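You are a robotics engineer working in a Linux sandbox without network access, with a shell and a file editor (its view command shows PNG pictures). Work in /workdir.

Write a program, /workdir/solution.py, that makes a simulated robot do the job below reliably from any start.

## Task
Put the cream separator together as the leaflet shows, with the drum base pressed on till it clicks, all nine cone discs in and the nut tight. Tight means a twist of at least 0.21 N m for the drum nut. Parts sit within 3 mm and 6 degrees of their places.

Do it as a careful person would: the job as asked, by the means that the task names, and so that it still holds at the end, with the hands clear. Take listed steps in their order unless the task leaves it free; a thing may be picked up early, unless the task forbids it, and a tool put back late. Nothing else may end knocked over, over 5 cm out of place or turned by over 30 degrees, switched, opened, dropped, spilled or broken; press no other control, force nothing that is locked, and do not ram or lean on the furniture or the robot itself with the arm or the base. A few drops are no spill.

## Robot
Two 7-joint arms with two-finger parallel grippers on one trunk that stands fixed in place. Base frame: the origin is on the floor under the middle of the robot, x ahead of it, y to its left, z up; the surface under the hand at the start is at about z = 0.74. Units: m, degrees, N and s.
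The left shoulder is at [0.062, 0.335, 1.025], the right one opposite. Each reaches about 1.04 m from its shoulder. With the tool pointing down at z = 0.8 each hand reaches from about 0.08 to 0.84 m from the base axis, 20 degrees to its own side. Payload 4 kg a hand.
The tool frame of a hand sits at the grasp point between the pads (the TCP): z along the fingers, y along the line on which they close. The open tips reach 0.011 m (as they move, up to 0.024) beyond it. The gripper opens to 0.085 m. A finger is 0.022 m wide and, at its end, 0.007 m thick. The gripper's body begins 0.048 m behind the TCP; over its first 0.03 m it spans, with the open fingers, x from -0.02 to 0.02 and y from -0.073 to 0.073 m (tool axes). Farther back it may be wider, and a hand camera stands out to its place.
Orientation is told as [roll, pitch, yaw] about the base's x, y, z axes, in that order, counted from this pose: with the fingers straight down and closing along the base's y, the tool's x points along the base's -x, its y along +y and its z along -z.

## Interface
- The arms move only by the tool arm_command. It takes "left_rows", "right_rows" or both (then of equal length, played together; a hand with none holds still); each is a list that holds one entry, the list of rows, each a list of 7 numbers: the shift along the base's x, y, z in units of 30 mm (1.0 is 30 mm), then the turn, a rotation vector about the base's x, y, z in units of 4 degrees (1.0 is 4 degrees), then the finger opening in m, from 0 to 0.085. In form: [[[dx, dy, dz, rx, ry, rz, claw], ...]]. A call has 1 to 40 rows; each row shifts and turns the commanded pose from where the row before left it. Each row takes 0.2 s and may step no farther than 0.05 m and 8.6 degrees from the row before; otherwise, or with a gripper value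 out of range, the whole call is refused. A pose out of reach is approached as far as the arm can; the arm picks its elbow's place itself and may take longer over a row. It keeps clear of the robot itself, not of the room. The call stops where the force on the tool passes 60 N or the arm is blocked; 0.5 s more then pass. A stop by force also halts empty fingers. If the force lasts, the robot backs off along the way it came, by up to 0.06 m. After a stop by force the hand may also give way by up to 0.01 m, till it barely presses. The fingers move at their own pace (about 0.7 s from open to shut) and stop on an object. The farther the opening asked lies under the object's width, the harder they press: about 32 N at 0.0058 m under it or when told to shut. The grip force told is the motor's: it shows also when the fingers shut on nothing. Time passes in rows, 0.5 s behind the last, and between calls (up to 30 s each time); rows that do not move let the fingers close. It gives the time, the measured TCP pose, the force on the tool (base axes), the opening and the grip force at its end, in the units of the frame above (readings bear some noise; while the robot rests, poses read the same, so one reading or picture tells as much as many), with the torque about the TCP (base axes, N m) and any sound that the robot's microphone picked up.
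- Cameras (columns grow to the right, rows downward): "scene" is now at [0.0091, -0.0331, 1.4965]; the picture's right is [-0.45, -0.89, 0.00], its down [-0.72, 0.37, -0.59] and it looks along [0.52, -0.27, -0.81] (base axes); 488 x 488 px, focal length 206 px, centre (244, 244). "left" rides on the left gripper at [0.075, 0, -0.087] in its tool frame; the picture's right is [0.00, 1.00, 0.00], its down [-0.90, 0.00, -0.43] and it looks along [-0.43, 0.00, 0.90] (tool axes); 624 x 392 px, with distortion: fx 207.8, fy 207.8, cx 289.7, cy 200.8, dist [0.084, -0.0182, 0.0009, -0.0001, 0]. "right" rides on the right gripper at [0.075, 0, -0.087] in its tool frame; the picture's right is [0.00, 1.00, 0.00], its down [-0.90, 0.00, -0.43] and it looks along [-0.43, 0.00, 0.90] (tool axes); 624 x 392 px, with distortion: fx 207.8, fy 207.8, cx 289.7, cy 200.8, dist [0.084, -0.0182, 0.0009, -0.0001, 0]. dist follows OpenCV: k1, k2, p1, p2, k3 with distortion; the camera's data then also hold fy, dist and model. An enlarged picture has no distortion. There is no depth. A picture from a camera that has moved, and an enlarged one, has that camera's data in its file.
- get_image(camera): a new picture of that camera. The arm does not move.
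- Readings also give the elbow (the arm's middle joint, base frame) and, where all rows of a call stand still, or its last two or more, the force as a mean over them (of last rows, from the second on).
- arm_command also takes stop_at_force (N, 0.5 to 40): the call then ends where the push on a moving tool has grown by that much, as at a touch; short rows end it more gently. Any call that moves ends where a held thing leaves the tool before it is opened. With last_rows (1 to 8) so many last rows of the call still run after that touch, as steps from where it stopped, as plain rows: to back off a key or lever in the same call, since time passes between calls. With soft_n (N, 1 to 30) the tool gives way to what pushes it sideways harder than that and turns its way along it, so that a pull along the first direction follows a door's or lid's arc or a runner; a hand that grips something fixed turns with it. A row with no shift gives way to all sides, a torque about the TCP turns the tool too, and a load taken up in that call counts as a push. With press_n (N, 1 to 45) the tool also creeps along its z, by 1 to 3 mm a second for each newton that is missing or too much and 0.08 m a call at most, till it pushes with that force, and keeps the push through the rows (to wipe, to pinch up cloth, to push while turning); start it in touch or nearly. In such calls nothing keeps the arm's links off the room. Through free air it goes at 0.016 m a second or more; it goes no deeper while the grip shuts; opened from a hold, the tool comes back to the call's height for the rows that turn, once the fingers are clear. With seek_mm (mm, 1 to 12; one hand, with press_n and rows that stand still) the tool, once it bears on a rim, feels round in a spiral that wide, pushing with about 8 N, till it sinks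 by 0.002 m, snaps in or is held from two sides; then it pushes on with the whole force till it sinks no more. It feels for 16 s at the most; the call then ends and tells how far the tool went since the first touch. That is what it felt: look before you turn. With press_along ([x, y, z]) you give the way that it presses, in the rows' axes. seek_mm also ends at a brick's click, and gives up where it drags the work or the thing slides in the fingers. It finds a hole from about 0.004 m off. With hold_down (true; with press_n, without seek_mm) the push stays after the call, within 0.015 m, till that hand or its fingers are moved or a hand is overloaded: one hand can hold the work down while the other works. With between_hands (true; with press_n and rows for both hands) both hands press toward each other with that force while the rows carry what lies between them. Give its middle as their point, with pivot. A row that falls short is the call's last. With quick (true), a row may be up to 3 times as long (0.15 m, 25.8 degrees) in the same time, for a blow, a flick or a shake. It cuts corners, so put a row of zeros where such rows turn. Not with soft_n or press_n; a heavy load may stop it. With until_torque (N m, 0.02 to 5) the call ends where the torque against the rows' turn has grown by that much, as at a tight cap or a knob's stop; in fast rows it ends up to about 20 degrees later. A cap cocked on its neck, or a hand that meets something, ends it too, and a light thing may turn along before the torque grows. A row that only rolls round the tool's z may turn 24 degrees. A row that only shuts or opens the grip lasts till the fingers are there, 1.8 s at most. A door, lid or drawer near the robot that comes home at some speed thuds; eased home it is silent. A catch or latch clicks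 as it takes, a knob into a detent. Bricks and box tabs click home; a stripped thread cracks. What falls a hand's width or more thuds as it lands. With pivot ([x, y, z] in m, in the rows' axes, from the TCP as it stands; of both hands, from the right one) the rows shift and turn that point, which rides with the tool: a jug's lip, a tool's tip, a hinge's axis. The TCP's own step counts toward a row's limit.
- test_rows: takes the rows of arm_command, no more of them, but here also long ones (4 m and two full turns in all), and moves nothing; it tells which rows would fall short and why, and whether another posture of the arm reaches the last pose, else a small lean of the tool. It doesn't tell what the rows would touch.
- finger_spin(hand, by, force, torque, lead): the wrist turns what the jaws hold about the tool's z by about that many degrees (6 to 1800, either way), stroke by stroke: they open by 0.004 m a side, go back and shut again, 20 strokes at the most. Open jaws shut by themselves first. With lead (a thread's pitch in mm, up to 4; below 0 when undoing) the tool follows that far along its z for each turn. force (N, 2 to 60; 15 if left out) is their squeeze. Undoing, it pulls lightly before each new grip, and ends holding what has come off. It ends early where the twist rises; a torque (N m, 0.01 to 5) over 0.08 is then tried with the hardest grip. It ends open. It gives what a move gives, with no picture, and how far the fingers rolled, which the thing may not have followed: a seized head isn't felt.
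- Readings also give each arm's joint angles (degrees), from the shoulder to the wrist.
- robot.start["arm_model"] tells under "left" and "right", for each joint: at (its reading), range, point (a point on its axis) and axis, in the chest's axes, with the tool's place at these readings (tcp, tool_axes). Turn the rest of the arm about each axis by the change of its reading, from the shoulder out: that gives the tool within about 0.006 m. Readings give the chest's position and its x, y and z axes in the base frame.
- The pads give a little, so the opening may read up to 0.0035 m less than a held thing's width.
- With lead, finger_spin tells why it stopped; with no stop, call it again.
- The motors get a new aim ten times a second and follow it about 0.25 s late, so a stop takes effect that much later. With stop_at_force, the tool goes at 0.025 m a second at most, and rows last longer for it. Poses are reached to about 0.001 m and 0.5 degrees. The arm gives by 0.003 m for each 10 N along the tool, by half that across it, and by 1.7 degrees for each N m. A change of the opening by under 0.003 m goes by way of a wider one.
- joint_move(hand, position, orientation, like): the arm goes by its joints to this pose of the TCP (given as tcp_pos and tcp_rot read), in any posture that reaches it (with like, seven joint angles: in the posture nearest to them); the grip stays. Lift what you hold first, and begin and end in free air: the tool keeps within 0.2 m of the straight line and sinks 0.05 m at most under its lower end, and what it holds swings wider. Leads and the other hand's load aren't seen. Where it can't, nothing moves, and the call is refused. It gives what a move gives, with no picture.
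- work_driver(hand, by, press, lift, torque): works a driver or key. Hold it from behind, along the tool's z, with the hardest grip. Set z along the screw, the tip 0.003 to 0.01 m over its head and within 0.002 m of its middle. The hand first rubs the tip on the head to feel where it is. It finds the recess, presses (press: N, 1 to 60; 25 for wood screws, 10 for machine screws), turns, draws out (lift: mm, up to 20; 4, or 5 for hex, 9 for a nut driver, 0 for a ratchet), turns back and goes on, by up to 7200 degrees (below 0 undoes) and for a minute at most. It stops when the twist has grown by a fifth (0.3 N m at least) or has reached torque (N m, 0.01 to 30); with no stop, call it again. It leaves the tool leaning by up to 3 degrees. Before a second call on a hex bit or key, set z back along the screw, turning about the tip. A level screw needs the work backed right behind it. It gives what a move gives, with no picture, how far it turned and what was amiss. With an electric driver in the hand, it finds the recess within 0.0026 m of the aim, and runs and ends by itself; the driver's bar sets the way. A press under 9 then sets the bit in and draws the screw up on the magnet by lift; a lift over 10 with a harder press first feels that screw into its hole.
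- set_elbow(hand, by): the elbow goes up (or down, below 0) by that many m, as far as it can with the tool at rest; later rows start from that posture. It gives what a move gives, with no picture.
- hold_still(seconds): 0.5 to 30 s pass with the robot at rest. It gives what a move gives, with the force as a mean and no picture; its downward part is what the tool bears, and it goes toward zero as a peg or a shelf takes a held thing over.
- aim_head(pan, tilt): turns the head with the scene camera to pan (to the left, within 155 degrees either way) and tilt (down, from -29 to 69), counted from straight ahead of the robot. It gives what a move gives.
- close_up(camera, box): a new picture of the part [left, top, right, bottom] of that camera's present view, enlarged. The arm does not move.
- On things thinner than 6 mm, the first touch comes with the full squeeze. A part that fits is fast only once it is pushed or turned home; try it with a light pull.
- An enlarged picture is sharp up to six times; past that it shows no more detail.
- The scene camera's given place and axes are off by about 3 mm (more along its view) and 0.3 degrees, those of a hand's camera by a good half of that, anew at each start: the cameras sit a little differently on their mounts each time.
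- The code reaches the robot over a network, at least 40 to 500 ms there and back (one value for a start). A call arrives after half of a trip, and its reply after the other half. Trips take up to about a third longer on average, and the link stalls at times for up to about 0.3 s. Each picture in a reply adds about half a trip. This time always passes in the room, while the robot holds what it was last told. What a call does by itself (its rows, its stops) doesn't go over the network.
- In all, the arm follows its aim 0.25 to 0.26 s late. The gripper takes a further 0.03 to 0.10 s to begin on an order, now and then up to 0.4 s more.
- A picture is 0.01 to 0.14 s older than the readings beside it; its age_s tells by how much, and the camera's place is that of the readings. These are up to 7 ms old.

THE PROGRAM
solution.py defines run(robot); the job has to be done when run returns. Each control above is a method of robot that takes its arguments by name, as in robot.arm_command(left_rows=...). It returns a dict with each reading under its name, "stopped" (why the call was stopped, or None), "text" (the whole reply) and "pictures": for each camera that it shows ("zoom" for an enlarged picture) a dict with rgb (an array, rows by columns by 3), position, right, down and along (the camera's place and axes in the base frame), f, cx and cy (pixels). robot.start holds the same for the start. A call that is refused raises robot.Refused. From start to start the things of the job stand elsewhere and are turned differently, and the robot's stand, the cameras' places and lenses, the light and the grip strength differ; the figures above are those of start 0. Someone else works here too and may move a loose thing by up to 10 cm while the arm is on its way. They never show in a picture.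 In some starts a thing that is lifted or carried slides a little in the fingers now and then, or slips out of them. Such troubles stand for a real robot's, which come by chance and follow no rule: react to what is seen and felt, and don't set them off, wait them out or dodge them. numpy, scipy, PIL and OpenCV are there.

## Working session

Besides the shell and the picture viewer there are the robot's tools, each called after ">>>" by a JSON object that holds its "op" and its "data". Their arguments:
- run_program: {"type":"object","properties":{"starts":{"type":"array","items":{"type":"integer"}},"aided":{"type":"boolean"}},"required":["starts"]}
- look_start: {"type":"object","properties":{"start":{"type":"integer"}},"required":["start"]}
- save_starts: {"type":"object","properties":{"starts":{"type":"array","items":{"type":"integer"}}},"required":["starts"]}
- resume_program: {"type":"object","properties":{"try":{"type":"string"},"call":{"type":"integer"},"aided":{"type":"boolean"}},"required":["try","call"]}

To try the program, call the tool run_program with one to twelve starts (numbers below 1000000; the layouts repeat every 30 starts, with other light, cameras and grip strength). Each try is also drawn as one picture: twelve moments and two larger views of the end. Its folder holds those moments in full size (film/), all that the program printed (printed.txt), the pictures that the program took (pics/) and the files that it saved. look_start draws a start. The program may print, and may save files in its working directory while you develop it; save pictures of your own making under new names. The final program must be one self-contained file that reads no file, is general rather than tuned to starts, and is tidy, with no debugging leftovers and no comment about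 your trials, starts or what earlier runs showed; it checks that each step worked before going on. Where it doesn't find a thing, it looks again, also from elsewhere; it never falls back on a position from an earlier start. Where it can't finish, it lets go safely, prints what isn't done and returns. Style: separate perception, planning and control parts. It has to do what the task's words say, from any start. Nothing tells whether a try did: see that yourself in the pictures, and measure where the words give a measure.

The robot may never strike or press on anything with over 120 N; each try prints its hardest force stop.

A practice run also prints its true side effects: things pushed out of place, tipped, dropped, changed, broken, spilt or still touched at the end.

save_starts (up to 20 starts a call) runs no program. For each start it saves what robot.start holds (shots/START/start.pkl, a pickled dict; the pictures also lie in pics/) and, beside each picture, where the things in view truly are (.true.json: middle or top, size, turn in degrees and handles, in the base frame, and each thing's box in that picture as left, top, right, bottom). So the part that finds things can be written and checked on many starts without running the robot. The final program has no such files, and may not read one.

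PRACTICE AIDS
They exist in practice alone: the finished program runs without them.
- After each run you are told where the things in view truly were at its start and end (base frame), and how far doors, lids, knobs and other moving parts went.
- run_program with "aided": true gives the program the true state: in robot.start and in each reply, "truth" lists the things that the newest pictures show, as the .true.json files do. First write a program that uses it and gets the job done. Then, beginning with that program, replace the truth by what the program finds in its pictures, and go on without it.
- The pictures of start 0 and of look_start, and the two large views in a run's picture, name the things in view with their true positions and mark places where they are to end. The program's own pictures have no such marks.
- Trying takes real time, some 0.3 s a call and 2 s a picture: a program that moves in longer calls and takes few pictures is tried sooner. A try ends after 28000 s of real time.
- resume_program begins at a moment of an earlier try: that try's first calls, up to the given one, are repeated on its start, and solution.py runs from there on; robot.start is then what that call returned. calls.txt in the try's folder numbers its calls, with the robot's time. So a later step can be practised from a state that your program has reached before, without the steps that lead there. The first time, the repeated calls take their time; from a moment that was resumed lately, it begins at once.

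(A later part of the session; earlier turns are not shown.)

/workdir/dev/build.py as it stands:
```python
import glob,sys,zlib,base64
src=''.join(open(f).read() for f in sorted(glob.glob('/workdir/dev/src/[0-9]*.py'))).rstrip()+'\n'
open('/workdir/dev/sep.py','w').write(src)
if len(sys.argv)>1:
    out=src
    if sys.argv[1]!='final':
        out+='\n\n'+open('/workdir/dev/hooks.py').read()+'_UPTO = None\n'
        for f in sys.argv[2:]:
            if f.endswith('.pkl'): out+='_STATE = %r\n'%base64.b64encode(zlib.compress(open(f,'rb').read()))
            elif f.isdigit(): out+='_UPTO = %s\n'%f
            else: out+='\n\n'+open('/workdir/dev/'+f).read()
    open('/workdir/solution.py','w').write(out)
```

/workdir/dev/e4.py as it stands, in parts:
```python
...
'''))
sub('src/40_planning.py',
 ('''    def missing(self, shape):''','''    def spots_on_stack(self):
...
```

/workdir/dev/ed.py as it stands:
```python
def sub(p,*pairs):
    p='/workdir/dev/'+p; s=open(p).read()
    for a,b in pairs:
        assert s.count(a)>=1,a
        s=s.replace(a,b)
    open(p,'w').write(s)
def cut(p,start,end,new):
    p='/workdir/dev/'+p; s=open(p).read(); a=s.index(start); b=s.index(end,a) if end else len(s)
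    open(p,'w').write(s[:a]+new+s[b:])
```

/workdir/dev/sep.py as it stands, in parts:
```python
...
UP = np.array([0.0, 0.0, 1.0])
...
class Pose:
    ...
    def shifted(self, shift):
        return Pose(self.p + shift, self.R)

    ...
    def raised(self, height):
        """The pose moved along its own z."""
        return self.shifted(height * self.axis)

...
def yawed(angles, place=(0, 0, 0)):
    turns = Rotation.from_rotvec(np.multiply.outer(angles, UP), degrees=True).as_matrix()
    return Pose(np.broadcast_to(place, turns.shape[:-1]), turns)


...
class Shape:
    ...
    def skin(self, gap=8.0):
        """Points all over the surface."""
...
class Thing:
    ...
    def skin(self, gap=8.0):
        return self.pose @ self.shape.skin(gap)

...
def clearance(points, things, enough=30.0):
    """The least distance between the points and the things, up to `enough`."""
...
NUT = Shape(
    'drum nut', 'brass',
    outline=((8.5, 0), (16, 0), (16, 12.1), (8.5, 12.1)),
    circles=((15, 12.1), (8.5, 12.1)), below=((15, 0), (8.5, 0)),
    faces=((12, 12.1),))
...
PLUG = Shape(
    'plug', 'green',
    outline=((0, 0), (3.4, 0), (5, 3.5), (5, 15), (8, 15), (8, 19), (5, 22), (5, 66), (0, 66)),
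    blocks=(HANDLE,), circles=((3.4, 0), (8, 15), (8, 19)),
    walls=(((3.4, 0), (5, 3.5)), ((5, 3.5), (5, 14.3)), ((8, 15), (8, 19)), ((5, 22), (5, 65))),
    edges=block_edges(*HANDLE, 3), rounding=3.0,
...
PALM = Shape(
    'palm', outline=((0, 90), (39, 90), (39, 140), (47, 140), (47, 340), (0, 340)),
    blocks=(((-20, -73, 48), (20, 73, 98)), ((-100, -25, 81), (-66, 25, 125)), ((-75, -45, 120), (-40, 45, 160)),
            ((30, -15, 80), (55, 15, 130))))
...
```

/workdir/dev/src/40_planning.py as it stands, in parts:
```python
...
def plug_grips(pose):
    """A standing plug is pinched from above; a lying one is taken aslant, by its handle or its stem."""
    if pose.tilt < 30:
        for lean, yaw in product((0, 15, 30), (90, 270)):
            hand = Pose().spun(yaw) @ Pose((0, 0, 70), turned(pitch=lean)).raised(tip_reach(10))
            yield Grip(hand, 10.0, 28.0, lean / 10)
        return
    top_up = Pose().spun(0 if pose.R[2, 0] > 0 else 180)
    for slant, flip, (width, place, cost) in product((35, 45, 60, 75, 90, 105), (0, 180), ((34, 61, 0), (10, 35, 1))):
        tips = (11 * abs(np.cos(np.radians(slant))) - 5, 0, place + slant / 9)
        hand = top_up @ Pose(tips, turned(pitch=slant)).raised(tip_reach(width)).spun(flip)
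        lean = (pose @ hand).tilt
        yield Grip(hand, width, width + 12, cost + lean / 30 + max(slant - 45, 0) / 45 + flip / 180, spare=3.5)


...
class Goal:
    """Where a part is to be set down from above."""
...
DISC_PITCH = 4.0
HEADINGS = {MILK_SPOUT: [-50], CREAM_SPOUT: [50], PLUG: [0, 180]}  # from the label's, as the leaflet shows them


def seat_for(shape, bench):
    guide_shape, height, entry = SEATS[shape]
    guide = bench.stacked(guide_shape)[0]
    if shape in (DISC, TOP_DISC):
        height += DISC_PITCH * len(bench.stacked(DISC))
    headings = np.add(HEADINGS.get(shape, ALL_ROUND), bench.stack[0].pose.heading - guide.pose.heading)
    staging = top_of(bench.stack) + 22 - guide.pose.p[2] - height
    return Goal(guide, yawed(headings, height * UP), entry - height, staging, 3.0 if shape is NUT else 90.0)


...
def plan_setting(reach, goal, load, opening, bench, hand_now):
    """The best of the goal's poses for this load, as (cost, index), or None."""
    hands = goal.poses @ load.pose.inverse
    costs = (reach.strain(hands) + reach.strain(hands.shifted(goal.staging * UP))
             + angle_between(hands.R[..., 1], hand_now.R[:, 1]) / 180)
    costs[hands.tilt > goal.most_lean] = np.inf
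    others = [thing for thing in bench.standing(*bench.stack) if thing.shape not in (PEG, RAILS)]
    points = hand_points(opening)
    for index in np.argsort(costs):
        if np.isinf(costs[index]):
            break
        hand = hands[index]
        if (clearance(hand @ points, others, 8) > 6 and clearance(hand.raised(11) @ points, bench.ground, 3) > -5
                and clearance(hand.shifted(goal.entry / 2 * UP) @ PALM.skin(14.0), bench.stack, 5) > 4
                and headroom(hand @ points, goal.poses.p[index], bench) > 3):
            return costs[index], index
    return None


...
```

```bash
cd /workdir/dev; python3 - <<'E'
from ed import *
sub('src/40_planning.py',('''        hand = hands[index]
        if (clearance(hand @ points, others, 8) > 6 and clearance(hand.raised(11) @ points, bench.ground, 3) > -5
                and clearance(hand.shifted(goal.entry / 2 * UP) @ PALM.skin(14.0), bench.stack, 5) > 4
''','''        hand = hands[index]
        if (clearance(hand @ points, others, 8) > 6 and clearance(hand.raised(11) @ points, bench.ground, 3) > -5
'''),
('''    for slant, flip, (width, place, cost) in product((35, 45, 60, 75, 90, 105), (0, 180), ((34, 61, 0), (10, 35, 1))):
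''','''    by_handle = [(slant, 34, 61, 0) for slant in (35, 45, 60, 75, 90, 105)]
    by_stem = [(slant, 10, 35, 1) for slant in (35, 45, 90, 105)]
    for (slant, width, place, cost), flip in product(by_handle + by_stem, (0, 180)):
'''),
('''    return Goal(guide, yawed(headings, height * UP), entry - height, staging, 3.0 if shape is NUT else 90.0)
''','''    return Goal(guide, yawed(headings, height * UP), entry - height, staging, MOST_LEANS.get(shape, 90.0))
'''),
('''as the leaflet shows them
''','''as the leaflet shows them
MOST_LEANS = {NUT: 3.0, PLUG: 80.0}  # of the hand at the seat
'''))
E
python3 build.py; cd ../runs; for f in 02[2-5]*/log.txt; do awk -v f=$f '/checkpoint.*plug/{p=1} p&&/insert>lower>feel/{l=$0} p&&/^## placed plug|!! Setback/{print f, substr(l,1,120), substr($0,1,50)}' $f | head -3; done | cut -c1-200
```

```text
023_start14/log.txt  !! Setback: the fingers missed the plug.
023_start14/log.txt  !! Setback: the plug is not where it was.
023_start14/log.txt 385 1004s nt>insert>lower>feel>command  r [ 440.6 -278.1 1015.6] [ -1  44 179] F [ 0.5 -0.2  1. ] w34.2 q [-30 139  32   ## placed plug (-0.5,-2.5,191.5 t0.0 h0.1) right
023_start15/log.txt 362 1059s nt>insert>lower>feel>command  r [ 468.2 -292.4 1026.4] [ 0 -1 90] F [-0.2 -0.1  0.9] w10.2 q [ 24  94  -7  72  ## placed plug (-0.8,-0.2,191.3 t0.0 h0.1) right
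023_start16/log.txt 476 1341s nt>insert>lower>feel>command  r [ 534.3 -181.3 1014. ] [  0 -46  -1] F [-0.2 -0.4  1.3] w34.0 q [-11 123  74   ## placed plug (-0.2,-0.6,191.9 t0.0 h-1.0) right
023_start17/log.txt 370 995s nt>insert>lower>feel>command  r [ 483.7  -75.3 1014.8] [   0   43 -169] F [ 0.7 -0.6  0.5] w35.3 q [ 23 121  54 ## placed plug (0.6,-0.9,191.0 t0.0 h-0.5) right
024_start18/log.txt  !! Setback: the left arm did not get there: out of
024_start18/log.txt  !! Setback: the left arm did not get there: out of
024_start18/log.txt  !! Setback: the left arm did not get there: out of
024_start19/log.txt 395 1124s nt>insert>lower>feel>command  r [ 502.9 -130.4 1030.7] [  0   0 -91] F [ 0.6 -0.8 -0.1] w10.0 q [-22  76  10   ## placed plug (0.1,-0.3,191.3 t0.0 h-0.2) right
024_start31/log.txt  !! Setback: the plug left the fingers.
024_start31/log.txt 406 1072s nt>insert>lower>feel>command  r [ 493.6 -140.6 1011.3] [  0  59 178] F [0.1 0.1 0.5] w34.2 q [ -14  134  104   ## placed plug (-1.0,1.8,190.6 t0.0 h-0.0) right
024_start32/log.txt 371 1027s nt>insert>lower>feel>command  r [ 388.2 -281.5 1017. ] [  2 -35   0] F [-1.3  0.1  0.5] w34.4 q [  3 136  15   ## placed plug (0.2,-1.3,191.2 t0.0 h-1.1) right
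024_start33/log.txt  !! Setback: the left arm did not get there: out of
024_start33/log.txt  !! Setback: the left arm did not get there: out of
024_start33/log.txt  !! Setback: the left arm did not get there: out of
024_start34/log.txt 346 929s nt>insert>lower>feel>command  r [ 532.7 -231.6 1014. ] [ -1  45 179] F [-0.2  0.3  0.5] w34.0 q [ 10 127  70  1 !! Setback: the plug has shifted in the fingers.
024_start34/log.txt 354 942s nt>insert>lower>feel>command  r [ 531.8 -233.  1013.9] [ -2  45 178] F [-0.2 -0.1  0.7] w34.0 q [ 10 128  72  1 ## placed plug (1.1,-0.9,190.8 t0.0 h0.3) right
024_start35/log.txt 360 1017s nt>insert>lower>feel>command  r [ 519.3 -231.9 1027.7] [ -1  -3 -90] F [1.  0.1 0.6] w9.9 q [-22  78  12  80   ## placed plug (4.8,-0.5,191.8 t0.0 h0.4) right
024_start36/log.txt 386 1078s nt>insert>lower>feel>command  r [ 581.1 -127.1 1014. ] [  -1   45 -179] F [0.4 0.5 0.9] w34.0 q [  0 113  63   ## placed plug (-1.3,-1.3,190.7 t0.0 h0.1) right
024_start37/log.txt 460 1395s nt>insert>lower>feel>command  r [ 484.2 -222.7 1014.2] [  0  45 180] F [0.4 0.9 0.9] w34.1 q [-36 131  73  22  !! Setback: the plug has shifted in the fingers.
024_start37/log.txt 467 1409s nt>insert>lower>feel>command  r [ 484.2 -222.8 1014.2] [  0  45 179] F [0.5 0.  3. ] w34.1 q [-37 131  74  21  !! Setback: the plug does not go in.
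024_start37/log.txt 506 1524s nt>insert>lower>feel>command  r [ 485.1 -222.9 1018. ] [ -1  44 179] F [ 0.  -0.6  0.8] w34.1 q [-89 130  18   ## placed plug (-0.6,-1.7,191.1 t0.0 h0.0) right
024_start43/log.txt 358 990s nt>insert>lower>feel>command  r [ 471.6  -78.5 1014.5] [  0  44 171] F [ 0.2 -0.1  0.7] w33.9 q [ 32 116  52  3 ## placed plug (-0.6,-1.3,191.1 t0.0 h-0.1) right
025_start18/log.txt  !! Setback: the left arm did not get there: out of
025_start18/log.txt  !! Setback: the left arm did not get there: out of
025_start18/log.txt  !! Setback: the left arm did not get there: out of
025_start30/log.txt 390 1050s nt>insert>lower>feel>command  l [ 468.2 -281.3 1006.7] [   2   76 -173] F [-0.2 -1.5  1.1] w34.0 q [  18   56  ## placed plug (-0.8,-0.5,191.6 t0.0 h0.1) left
025_start33/log.txt 411 1082s nt>insert>lower>feel>command  l [ 589.9 -281.  1015.6] [-79  89  99] F [-0.6 -0.4  0. ] w34.4 q [  33   61   7 ## placed plug (-1.6,-0.5,192.2 t0.0 h0.1) left
025_start42/log.txt 369 976s nt>insert>lower>feel>command  r [ 416.9 -196.2 1015.1] [-25 -89 121] F [-0.3 -0.2 -0.4] w34.0 q [-19 111 -56  8 ## placed plug (0.8,-0.1,190.2 t0.0 h-2.9) right
025_start61/log.txt 597 1822s nt>insert>lower>feel>command  r [ 495.4 -138.7 1010.8] [  0  60 176] F [ 0.1 -0.3  1. ] w34.0 q [  -7  134  10 ## placed plug (-2.5,-0.7,191.1 t0.0 h-0.0) right
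025_start64/log.txt  !! Setback: the plug left the fingers.
025_start64/log.txt  !! Setback: the plug is not to be seen.
025_start64/log.txt  !! Setback: the plug is not to be seen.
025_start65/log.txt 708 2095s nt>insert>lower>feel>command  r [ 521.6 -228.4 1031.2] [  0  -1 -92] F [-0.2  0.7  0.8] w10.1 q [-16  79   8   ## placed plug (-1.5,-0.0,191.0 t0.0 h-0.3) right
025_start66/log.txt 579 1618s nt>insert>lower>feel>command  r [ 580.2 -126.8 1018.7] [   1   45 -178] F [ 1.4 -0.3  1.2] w33.9 q [  3 113  6 !! Setback: the plug does not go in.
025_start66/log.txt 586 1631s nt>insert>lower>feel>command  r [ 579.  -125.7 1018.4] [   2   46 -177] F [-0.3 -0.4  0.1] w33.9 q [  3 113  6 ## placed plug (-0.9,-1.0,191.4 t0.0 h-0.6) right
025_start67/log.txt 1107 4208s nt>insert>lower>feel>command  r [ 482.6 -220.8 1014.2] [   2   45 -179] F [-0.2  0.4  0.7] w33.9 q [-19 132   ## placed plug (0.4,-1.3,190.7 t0.0 h-0.7) right
025_start79/log.txt  !! Setback: the plug left the fingers.
025_start79/log.txt 661 2012s nt>insert>lower>feel>command  r [ 503.6 -129.9 1026.5] [ 0 -1 89] F [ 0.9 -0.1  1.1] w9.9 q [   2   78   -2    ## placed plug (-0.7,-1.4,191.5 t0.0 h-0.2) right
```

```bash
cd /workdir/runs; sed -n '640,1070p' 025_start18/log.txt | grep 'fit measure \|fit locate\|!!' | tail -14 | cut -c1-200; echo; sed -n '905,1040p' 025_start64/log.txt | grep -v 'still_there' | cut -c1-200 | head -50;  sed -n '1060,1090p' 025_start66/log.txt | cut -c1-220
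```

```text
   fit locate_on_stack [505, 507] plug (499.2,-273.5,933.4 t1.6 h-175.6) step [ 0.8  2.   1.4  1.4 -0.7  1.6] m0.18 s0.67
   fit locate_on_stack [505, 507, 509] plug (499.2,-273.5,931.7 t1.4 h-177.4) step [ 0.9  2.  -0.3  1.4  0.  -0.3] m0.16 s0.69
   fit locate_on_stack [505, 507, 509, 512] plug (498.4,-273.6,931.1 t0.5 h-176.9) step [ 0.1  1.8 -0.8  0.4  0.2  0.2] m0.17 s0.72
   fit locate_on_stack [505, 507, 509, 512] plug (499.3,-273.1,931.8 t4.4 h-176.1) step [ 1.   2.3 -0.2  2.2 -3.8  1.1] m0.17 s0.70
   fit locate_on_stack [505, 507, 509, 512] plug (495.1,-271.4,933.9 t6.8 h179.2) step [-3.3  4.  -8.   6.5  2.1 -3.8] m0.18 s0.72
   fit locate_on_stack [505, 507, 509, 512] plug (498.6,-275.9,960.4 t2.6 h179.9) step [ 0.3 -0.4  3.5 -2.2  1.5 -2.9] m0.10 s0.82
   fit locate_on_stack [505, 507, 509, 512] plug (499.3,-270.2,951.6 t5.6 h-173.5) step [ 1.   5.3  3.6  5.6 -0.2  3.7] m0.12 s0.82
   fit locate_on_stack [505, 507, 509, 512] plug (494.6,-271.2,934.3 t6.8 h179.1) step [-0.4  0.2  0.4  0.  -0.1 -0.1] m0.16 s0.72
!! Setback: the plug does not sit right.
   fit measure [522] plug (472.6,-228.5,946.4 t93.3 h69.6) step [-0.1 -0.6 -2.2 -0.2 -1.9  0.2] m0.84 s0.90
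!! Setback: the plug is out of reach.
   fit measure [525] plug (472.6,-228.5,946.0 t93.3 h69.2) step [ 0.  -0.  -0.5  0.  -0.1  0. ] m0.80 s0.90
!! Setback: the plug is out of reach.
 !! GAVE UP plug

463 1254s avel>travel>go_round>command  r [ 611.6 -667.9  842.4] [  -1  -49 -122] F [0.3 0.8 0.1] w70.0 q [11 39 35 89 65]  
   fit measure [464] plug (564.3,-741.6,752.9 t90.2 h-86.7) step [-0.9 -2.4 -5.9  2.4 -3.  -0.3] m0.97 s0.74
465 1255s tch>take>grasp>glide>command  r [ 608.4 -671.7  826.8] [   0  -45 -123] F [ 0.5 -0.7  0.3] w43.0 q [10 43 34 85 63]  
466 1258s etch>take>grasp>feel>command  r [ 608.7 -670.9  776.9] [   0  -45 -123] F [0.  0.1 0. ] w43.0 q [10 43 34 82 60] {'stop_at_force': 5.0} 
467 1258s ch>take>grasp>settle>command  r [ 608.9 -671.8  776.5] [   0  -45 -123] F [-0.5 -0.2 -0.2] w43.0 q [10 43 33 81 61]  
468 1260s etch>take>grasp>feel>command  r [ 609.  -672.2  771.3] [   0  -45 -123] F [ 0.6 -0.5  0.4] w43.4 q [10 42 33 81 61] {'stop_at_force': 2.5} stopped in row 7 (right hand): TOUCH; 
469 1262s ke>grasp>set_fingers>command  r [ 608.1 -672.2  772.1] [   0  -45 -123] F [-0.1 -0.4  2.9] w34.1 q [10 42 34 81 60]  
!! DROP plug row 28 of 41 (492.6,-249.5,1023.5 t44.8 h1.5)
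470 1271s st>mount>insert>stage>travel  r [ 547.1 -287.6 1087.4] [   0    0 -173] F [-0.4  2.6  0.2] w25.6 q [-5 67  2 88  0]  heard: thud, thud stopped in row 28 (right hand): the held thing left the
!! Setback: the plug left the fingers.
471 1272s et_clear>set_fingers>command  r [ 547.8 -290.8 1087.5] [   1    0 -173] F [ 0.  -0.5 -1.3] w29.6 q [-4 67  2 88  0]  
== checkpoint 471 plug
472 1274s on_stack>set_fingers>command  r [ 547.8 -290.8 1087.5] [   1    0 -173] F [ 0.  -1.1  0.2] w85.0 q [-4 67  2 88  0]  
   fit locate_on_stack [473] plug (553.1,-230.1,930.9 t1.9 h-179.6) step [ 0.2  1.6 -1.5  0.1  1.9  1.1] m0.27 s0.68
474 1276s avel>travel>go_round>command  r [ 529.1 -234.4 1110.8] [  0   0 180] F [-0.3  0.2  0.3] w85.0 q [ -4  65   2  92 -13]  
   fit locate_on_stack [473, 475] plug (553.2,-230.0,930.8 t1.7 h179.4) step [ 0.2  1.7 -1.6  0.2  1.7  0.1] m0.25 s0.68
476 1282s avel>travel>go_round>command  r [ 468.4 -330.4 1075.9] [  0   0 -60] F [ 0.3 -0.7  0.2] w85.0 q [-23  85   6  81 114]  
   fit locate_on_stack [473, 475, 477] plug (552.5,-231.4,932.8 t1.5 h177.4) step [-0.5  0.3  0.5 -0.7  1.3 -1.9] m0.16 s0.70
478 1292s avel>travel>go_round>command  r [ 476.5 -129.2 1074.6] [ 0 14 75] F [-0.1  1.1  0. ] w85.0 q [   6   66    7   96 -135]  
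479 1294s avel>travel>go_round>command  r [ 477.4 -117.9 1061.2] [ 0 15 60] F [-0.4  0.  -0.5] w85.0 q [   9   62    3   99 -148]  
   fit locate_on_stack [473, 475, 477, 480] plug (553.2,-230.9,932.9 t1.6 h-179.1) step [ 0.2  0.8  0.5  1.2 -1.1  1.7] m0.14 s0.71
   fit locate_on_stack [473, 475, 477, 480] plug (551.4,-229.4,931.0 t5.2 h179.0) step [-1.5  2.3 -1.3  1.6  4.9 -0.3] m0.20 s0.72
   fit locate_on_stack [473, 475, 477, 480] plug (551.7,-231.9,940.5 t6.6 h-175.8) step [-1.3 -0.2 -1.8  0.4  6.6  4.9] m0.15 s0.77
   fit locate_on_stack [473, 475, 477, 480] plug (544.8,-232.2,949.6 t5.6 h-180.0) step [-8.2 -0.5 -7.8 -2.7  5.   0.9] m0.13 s0.81
   fit locate_on_stack [473, 475, 477, 480] plug (557.8,-234.2,951.4 t5.8 h179.7) step [ 4.9 -2.5  3.  -3.  -4.9  0.3] m0.14 s0.79
   fit locate_on_stack [473, 475, 477, 480] plug (551.5,-229.4,931.0 t5.2 h179.1) step [ 0.   0.   0.   0.  -0.   0.1] m0.20 s0.72
481 1305s avel>travel>go_round>command  r [ 451.  -308.9 1147.4] [  0   0 -86] F [ 0.3 -0.7 -0.2] w85.0 q [-21  76   4  93  87]  
482 1308s avel>travel>go_round>command  r [ 447.7 -331.4 1148.8] [  0   0 -60] F [ 0.2 -0.3 -0.3] w85.0 q [-23  76   5  94 116]  
484 1315s avel>travel>go_round>command  r [ 499.9 -218.1 1179.4] [  0  15 165] F [-0.8  0.  -0.2] w85.0 q [-12  72  11  85 -37]  
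486 1319s avel>travel>go_round>command  r [ 428.3 -300.1 1152.6] [  0 -15 120] F [ 0.2 -0.4  0.2] w85.0 q [  0  74 -12 102 -56]  
   fit make_out [473, 475, 477, 480, 483, 485, 487] plug (554.2,-230.8,927.9 t4.5 h-180.0) step [ 2.7 -1.4 -3.2 -1.9 -0.4  1.1] m0.12 s0.66
488 1324s avel>travel>go_round>command  r [ 559.6 -243.3 1020.6] [  0   0 120] F [0.  0.4 0.4] w85.0 q [ -2  74   1  78 -70]  
490 1332s avel>travel>go_round>command  r [ 360.4 -136.2  959.5] [   0    0 -120] F [ 0.4 -0.5 -0.9] w85.0 q [-29 109   8  58  18]  
492 1338s avel>travel>go_round>command  r [622.8 -23.7 956.5] [  0 -15 -30] F [ 0.3  1.1 -0.5] w85.0 q [-38  57  43  79  97]  
493 1339s ee>travel>travel>raise_elbow set_elbow r [623.  -23.8 956.4] [  0 -15 -30] F [ 0.3  0.  -0.4] w85.0 q [-20  57  30  75 103] {'by': 0.020171498004541263} 
495 1348s avel>travel>go_round>command  r [ 419.  -339.4  930.5] [  0   0 -60] F [-0.4 -0.1 -1.1] w85.0 q [-16 112   6  53 116]  
497 1357s avel>travel>go_round>command  r [ 525.4 -170.4 1024.3] [  0  24 134] F [0.9 1.3 0. ] w85.0 q [ 13  88  20  66 -84]  
498 1361s avel>travel>go_round>command  r [ 550.  -125.3  949.3] [ 0 30 90] F [0.4 0.4 0.1] w85.0 q [  22   61   10   88 -120]  
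500 1370s avel>travel>go_round>command  r [ 525.9 -401.5  930.2] [  0   0 180] F [-0.8 -0.1 -0.2] w85.0 q [ 4 92 -2 60 11]  
   fit make_out [496, 499, 501] plug (669.9,-346.5,768.0 t93.3 h-130.0) step [ 5.9 -1.4  4.6 -0.7  1.2 11.9] m0.36 s0.36
   fit make_out [496, 499, 501] plug (669.8,-346.4,768.0 t93.2 h-130.4) step [-0.   0.1 -0.   0.1 -0.1  0. ] m0.36 s0.36
   fit make_out [496, 499, 501] plug (712.0,-277.9,761.8 t84.2 h-141.7) step [-6.1  8.4 -1.6 -5.   6.3  9.8] m0.45 s0.36
   fit make_out [496, 499, 501] plug (711.7,-277.8,761.9 t84.1 h-142.0) step [-0.2  0.1  0.1 -0.   0.1  0.1] m0.45 s0.35
   fit make_out [496, 499, 501] plug (612.5,-301.1,758.6 t5.9 h-11.8) step [ -4.9   5.3   0.6   5.3   2.7 -11.9] m0.54 s0.61
   fit make_out [496, 499, 501] plug (612.7,-300.7,758.7 t6.0 h-12.1) step [ 0.3  0.4  0.   0.1 -0.2 -0.3] m0.54 s0.61
   fit make_out [496, 499, 501] plug (615.7,-308.3,755.4 t3.0 h46.3) step [-1.6 -2.  -2.6 -2.9 -0.6  1.4] m0.32 s0.71
   fit make_out [496, 499, 501] plug (615.7,-308.5,755.2 t3.0 h46.3) step [-0.  -0.2 -0.2 -0.   0.   0. ] m0.29 s0.71
   fit make_out [496, 499, 501] plug (617.0,-304.7,752.8 t6.8 h86.2) step [-0.3  1.6 -5.2 -6.6 -1.7 -3.7] m0.30 s0.76
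   fit make_out [496, 499, 501] plug (615.5,-306.9,757.8 t0.8 h148.6) step [-1.9 -0.6 -0.2  0.7 -0.5 13.6] m0.41 s0.62
   fit make_out [496, 499, 501] plug (615.6,-307.4,758.1 t0.9 h151.3) step [ 0.2 -0.5  0.4 -0.3 -0.5  2.7] m0.39 s0.63
566 1589s anew>take>grasp>feel>command  r [ 564.9 -441.6  776.5] [   0  -48 -120] F [ 0.2  0.3 -0.1] w43.2 q [-6 63 40 87 35] {'stop_at_force': 5.0} 
567 1590s ew>take>grasp>settle>command  r [ 564.9 -441.4  776.8] [   0  -48 -120] F [-0.2  0.2 -0.7] w43.2 q [-6 63 40 87 35]  
568 1591s ew>take>grasp>settle>command  r [ 565.4 -441.5  775.6] [   0  -48 -120] F [0.7 0.5 0.5] w43.2 q [-6 63 40 87 35]  
569 1593s anew>take>grasp>feel>command  r [ 566.1 -441.6  770.9] [   0  -48 -120] F [1.  0.2 0.3] w43.2 q [-6 63 40 87 35] {'stop_at_force': 2.5} stopped in row 6 (right hand): TOUCH; 
570 1594s ke>grasp>set_fingers>command  r [ 565.8 -441.1  771.7] [   0  -48 -120] F [0.6 0.1 2.6] w33.9 q [-6 63 40 86 34]  
571 1606s avel>travel>go_round>command  r [ 580.4 -127.1 1098.1] [   0   45 -178] F [-1.3 -0.6  0. ] w33.9 q [ -4 103  43  34 -60]  
   fit measure_load [572] plug (599.5,-126.3,1013.6 t0.3 h2.1) step [ 0.4 -0.2 -1.6  0.2  0.2 -0.1] m0.87 s0.61
   fit follow_stack [572] bowl (599.4,-126.6,922.1 t0.0 h-178.1) step [-0.2  0.2  0.2  0.  -0.  -0. ] m0.96 s0.64
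573 1607s t>insert>stage>glide>command  r [ 579.4 -126.7 1099. ] [   0   46 -178] F [0.4 0.1 0.3] w33.9 q [ -4 104  44  34 -62]  
574 1610s nt>insert>lower>feel>command  r [ 579.2 -126.9 1036. ] [   0   46 -178] F [ 0.1 -0.4  0.4] w33.9 q [  1 111  58  26 -79] {'stop_at_force': 4.0} 
575 1611s >insert>lower>settle>command  r [ 579.3 -126.9 1036.1] [   0   46 -178] F [ 0.4 -0.3 -0.5] w33.9 q [  1 111  58  26 -78]  
576 1612s >insert>lower>settle>command  r [ 580.4 -127.3 1037.2] [   1   45 -178] F [ 0.3 -0.6 -0.8] w33.9 q [  0 110  56  27 -76]  
577 1615s nt>insert>lower>feel>command  r [ 580.2 -126.7 1018.8] [   1   45 -178] F [-0.3 -0.4  0.7] w33.9 q [  2 112  61  24 -82] {'stop_at_force': 4.0} stopped in row 11 (right hand): TOUCH; 
578 1616s nt>insert>lower>feel>command  r [ 580.1 -127.  1018.7] [   1   45 -178] F [-1.  -0.4  1.6] w33.9 q [  3 113  63  24 -84] {'stop_at_force': 6.0} stopped in row 3 (right hand): TOUCH; 
579 1618s nt>insert>lower>feel>command  r [ 580.2 -126.8 1018.7] [   1   45 -178] F [ 1.4 -0.3  1.2] w33.9 q [  3 113  63  24 -84] {'stop_at_force': 8.0} stopped in row 4 (right hand): TOUCH; 
!! Setback: the plug does not go in.
580 1620s get_clear>rise>glide>command  r [ 580.8 -127.2 1096.8] [   1   45 -178] F [-0.3  0.4 -0.3] w33.9 q [ -4 103  44  34 -61]  
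== checkpoint 580 plug
581 1622s avel>travel>go_round>command  r [ 579.7 -126.9 1098.6] [   1   45 -178] F [ 0.6  0.7 -1.3] w33.9 q [ -4 103  43  34 -61]  
   fit measure_load [582] plug (598.0,-127.1,1012.0 t0.4 h2.0) step [-0.9 -0.5 -2.1  0.   0.4  0.1] m0.79 s0.60
   fit measure_load [582] plug (598.1,-126.8,1009.5 t1.1 h2.1) step [-0.9 -0.2 -4.6  0.8  0.8  0.2] m0.85 s0.56
   fit follow_stack [582] bowl (598.6,-127.1,921.9 t0.0 h-178.1) step [-0.8 -0.6  0.1  0.  -0.   0. ] m0.96 s0.64
583 1624s t>insert>stage>glide>command  r [ 579.  -126.1 1103.9] [   2   46 -178] F [-0.6  0.2 -0.5] w33.9 q [ -4 103  44  36 -62]  
584 1627s nt>insert>lower>feel>command  r [ 578.2 -125.5 1039.3] [   2   46 -177] F [-0.1 -0.1  0.1] w33.9 q [  0 111  60  28 -80] {'stop_at_force': 4.0} 
585 1628s >insert>lower>settle>command  r [ 579.2 -125.7 1040.8] [   2   46 -178] F [-1.   0.1  0.3] w33.9 q [  0 111  59  28 -80]  
586 1631s nt>insert>lower>feel>command  r [ 579.  -125.7 1018.4] [   2   46 -177] F [-0.3 -0.4  0.1] w33.9 q [  3 113  66  25 -88] {'stop_at_force': 4.0} stopped in row 12 (right hand): TOUCH; 
   fit measure_load [587] plug (597.7,-127.2,929.2 t0.8 h1.5) step [-0.9 -0.5 -0.4 -0.8  0.4 -0.2] m0.87 s0.54
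588 1632s e>let_go>set_fingers>command  r [ 579.  -125.8 1018.3] [   2   46 -178] F [-0.2  0.5 -0.9] w43.0 q [  3 113  66  25 -88]  
589 1634s t>release>rise>glide>command  r [ 579.1 -126.4 1056.5] [   2   46 -178] F [ 0.1 -0.2  0.3] w43.0 q [ -1 109  55  30 -75]  
590 1635s on_stack>set_fingers>command  r [ 579.  -126.4 1056.2] [   2   46 -177] F [ 0.1 -0.1  0. ] w85.0 q [ -1 109  55  29 -74]  
   fit locate_on_stack [591] plug (598.4,-127.0,931.4 t0.1 h-178.7) step [-0.2  0.2 -0.5  0.1 -0.  -0.6] m0.93 s0.57
```

```bash
cd /workdir/dev; ls; wc -l src/*; ls /workdir/runs | tail -20
```

```text
ba.py
ba1.py
ba2.py
ba3.py
ba4.py
build.py
dbg.py
drops.py
e1.py
e2.py
e3.py
e4.py
e5.py
ed.py
fl.sh
h2.py
hooks.py
hough.py
kin.py
lg.sh
lib0.py
m2.py
m3.py
m4.py
m5.py
mix.py
mont.py
mv.py
nonut.py
sep.py
src
st1.py
st2.py
survey_test.py
t.py
t10.py
t11.py
t12.py
t13.py
t14.py
t15.py
t16.py
t17.py
t18.py
t19.py
t2.py
t20.py
t21.py
t22.py
t23.py
t24.py
t25.py
t3.py
t4.py
t5.py
t6.py
t7.py
t8.py
t9.py
tools.py
u1.py
x1.py
x2.py
x3.py
x4.py
x5.py
z1.py
   255 src/10_geometry.py
   139 src/20_kit.py
   211 src/30_perception.py
   308 src/32_search.py
   574 src/40_planning.py
   263 src/50_control.py
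   740 src/60_job.py
  2490 total
024_start42
024_start43
025_start18
025_start30
025_start33
025_start42
025_start61
025_start62
025_start64
025_start65
025_start66
025_start67
025_start73
025_start79
026_start61
026_start66
026_start73
026_start79
026_start91
026_start96
```

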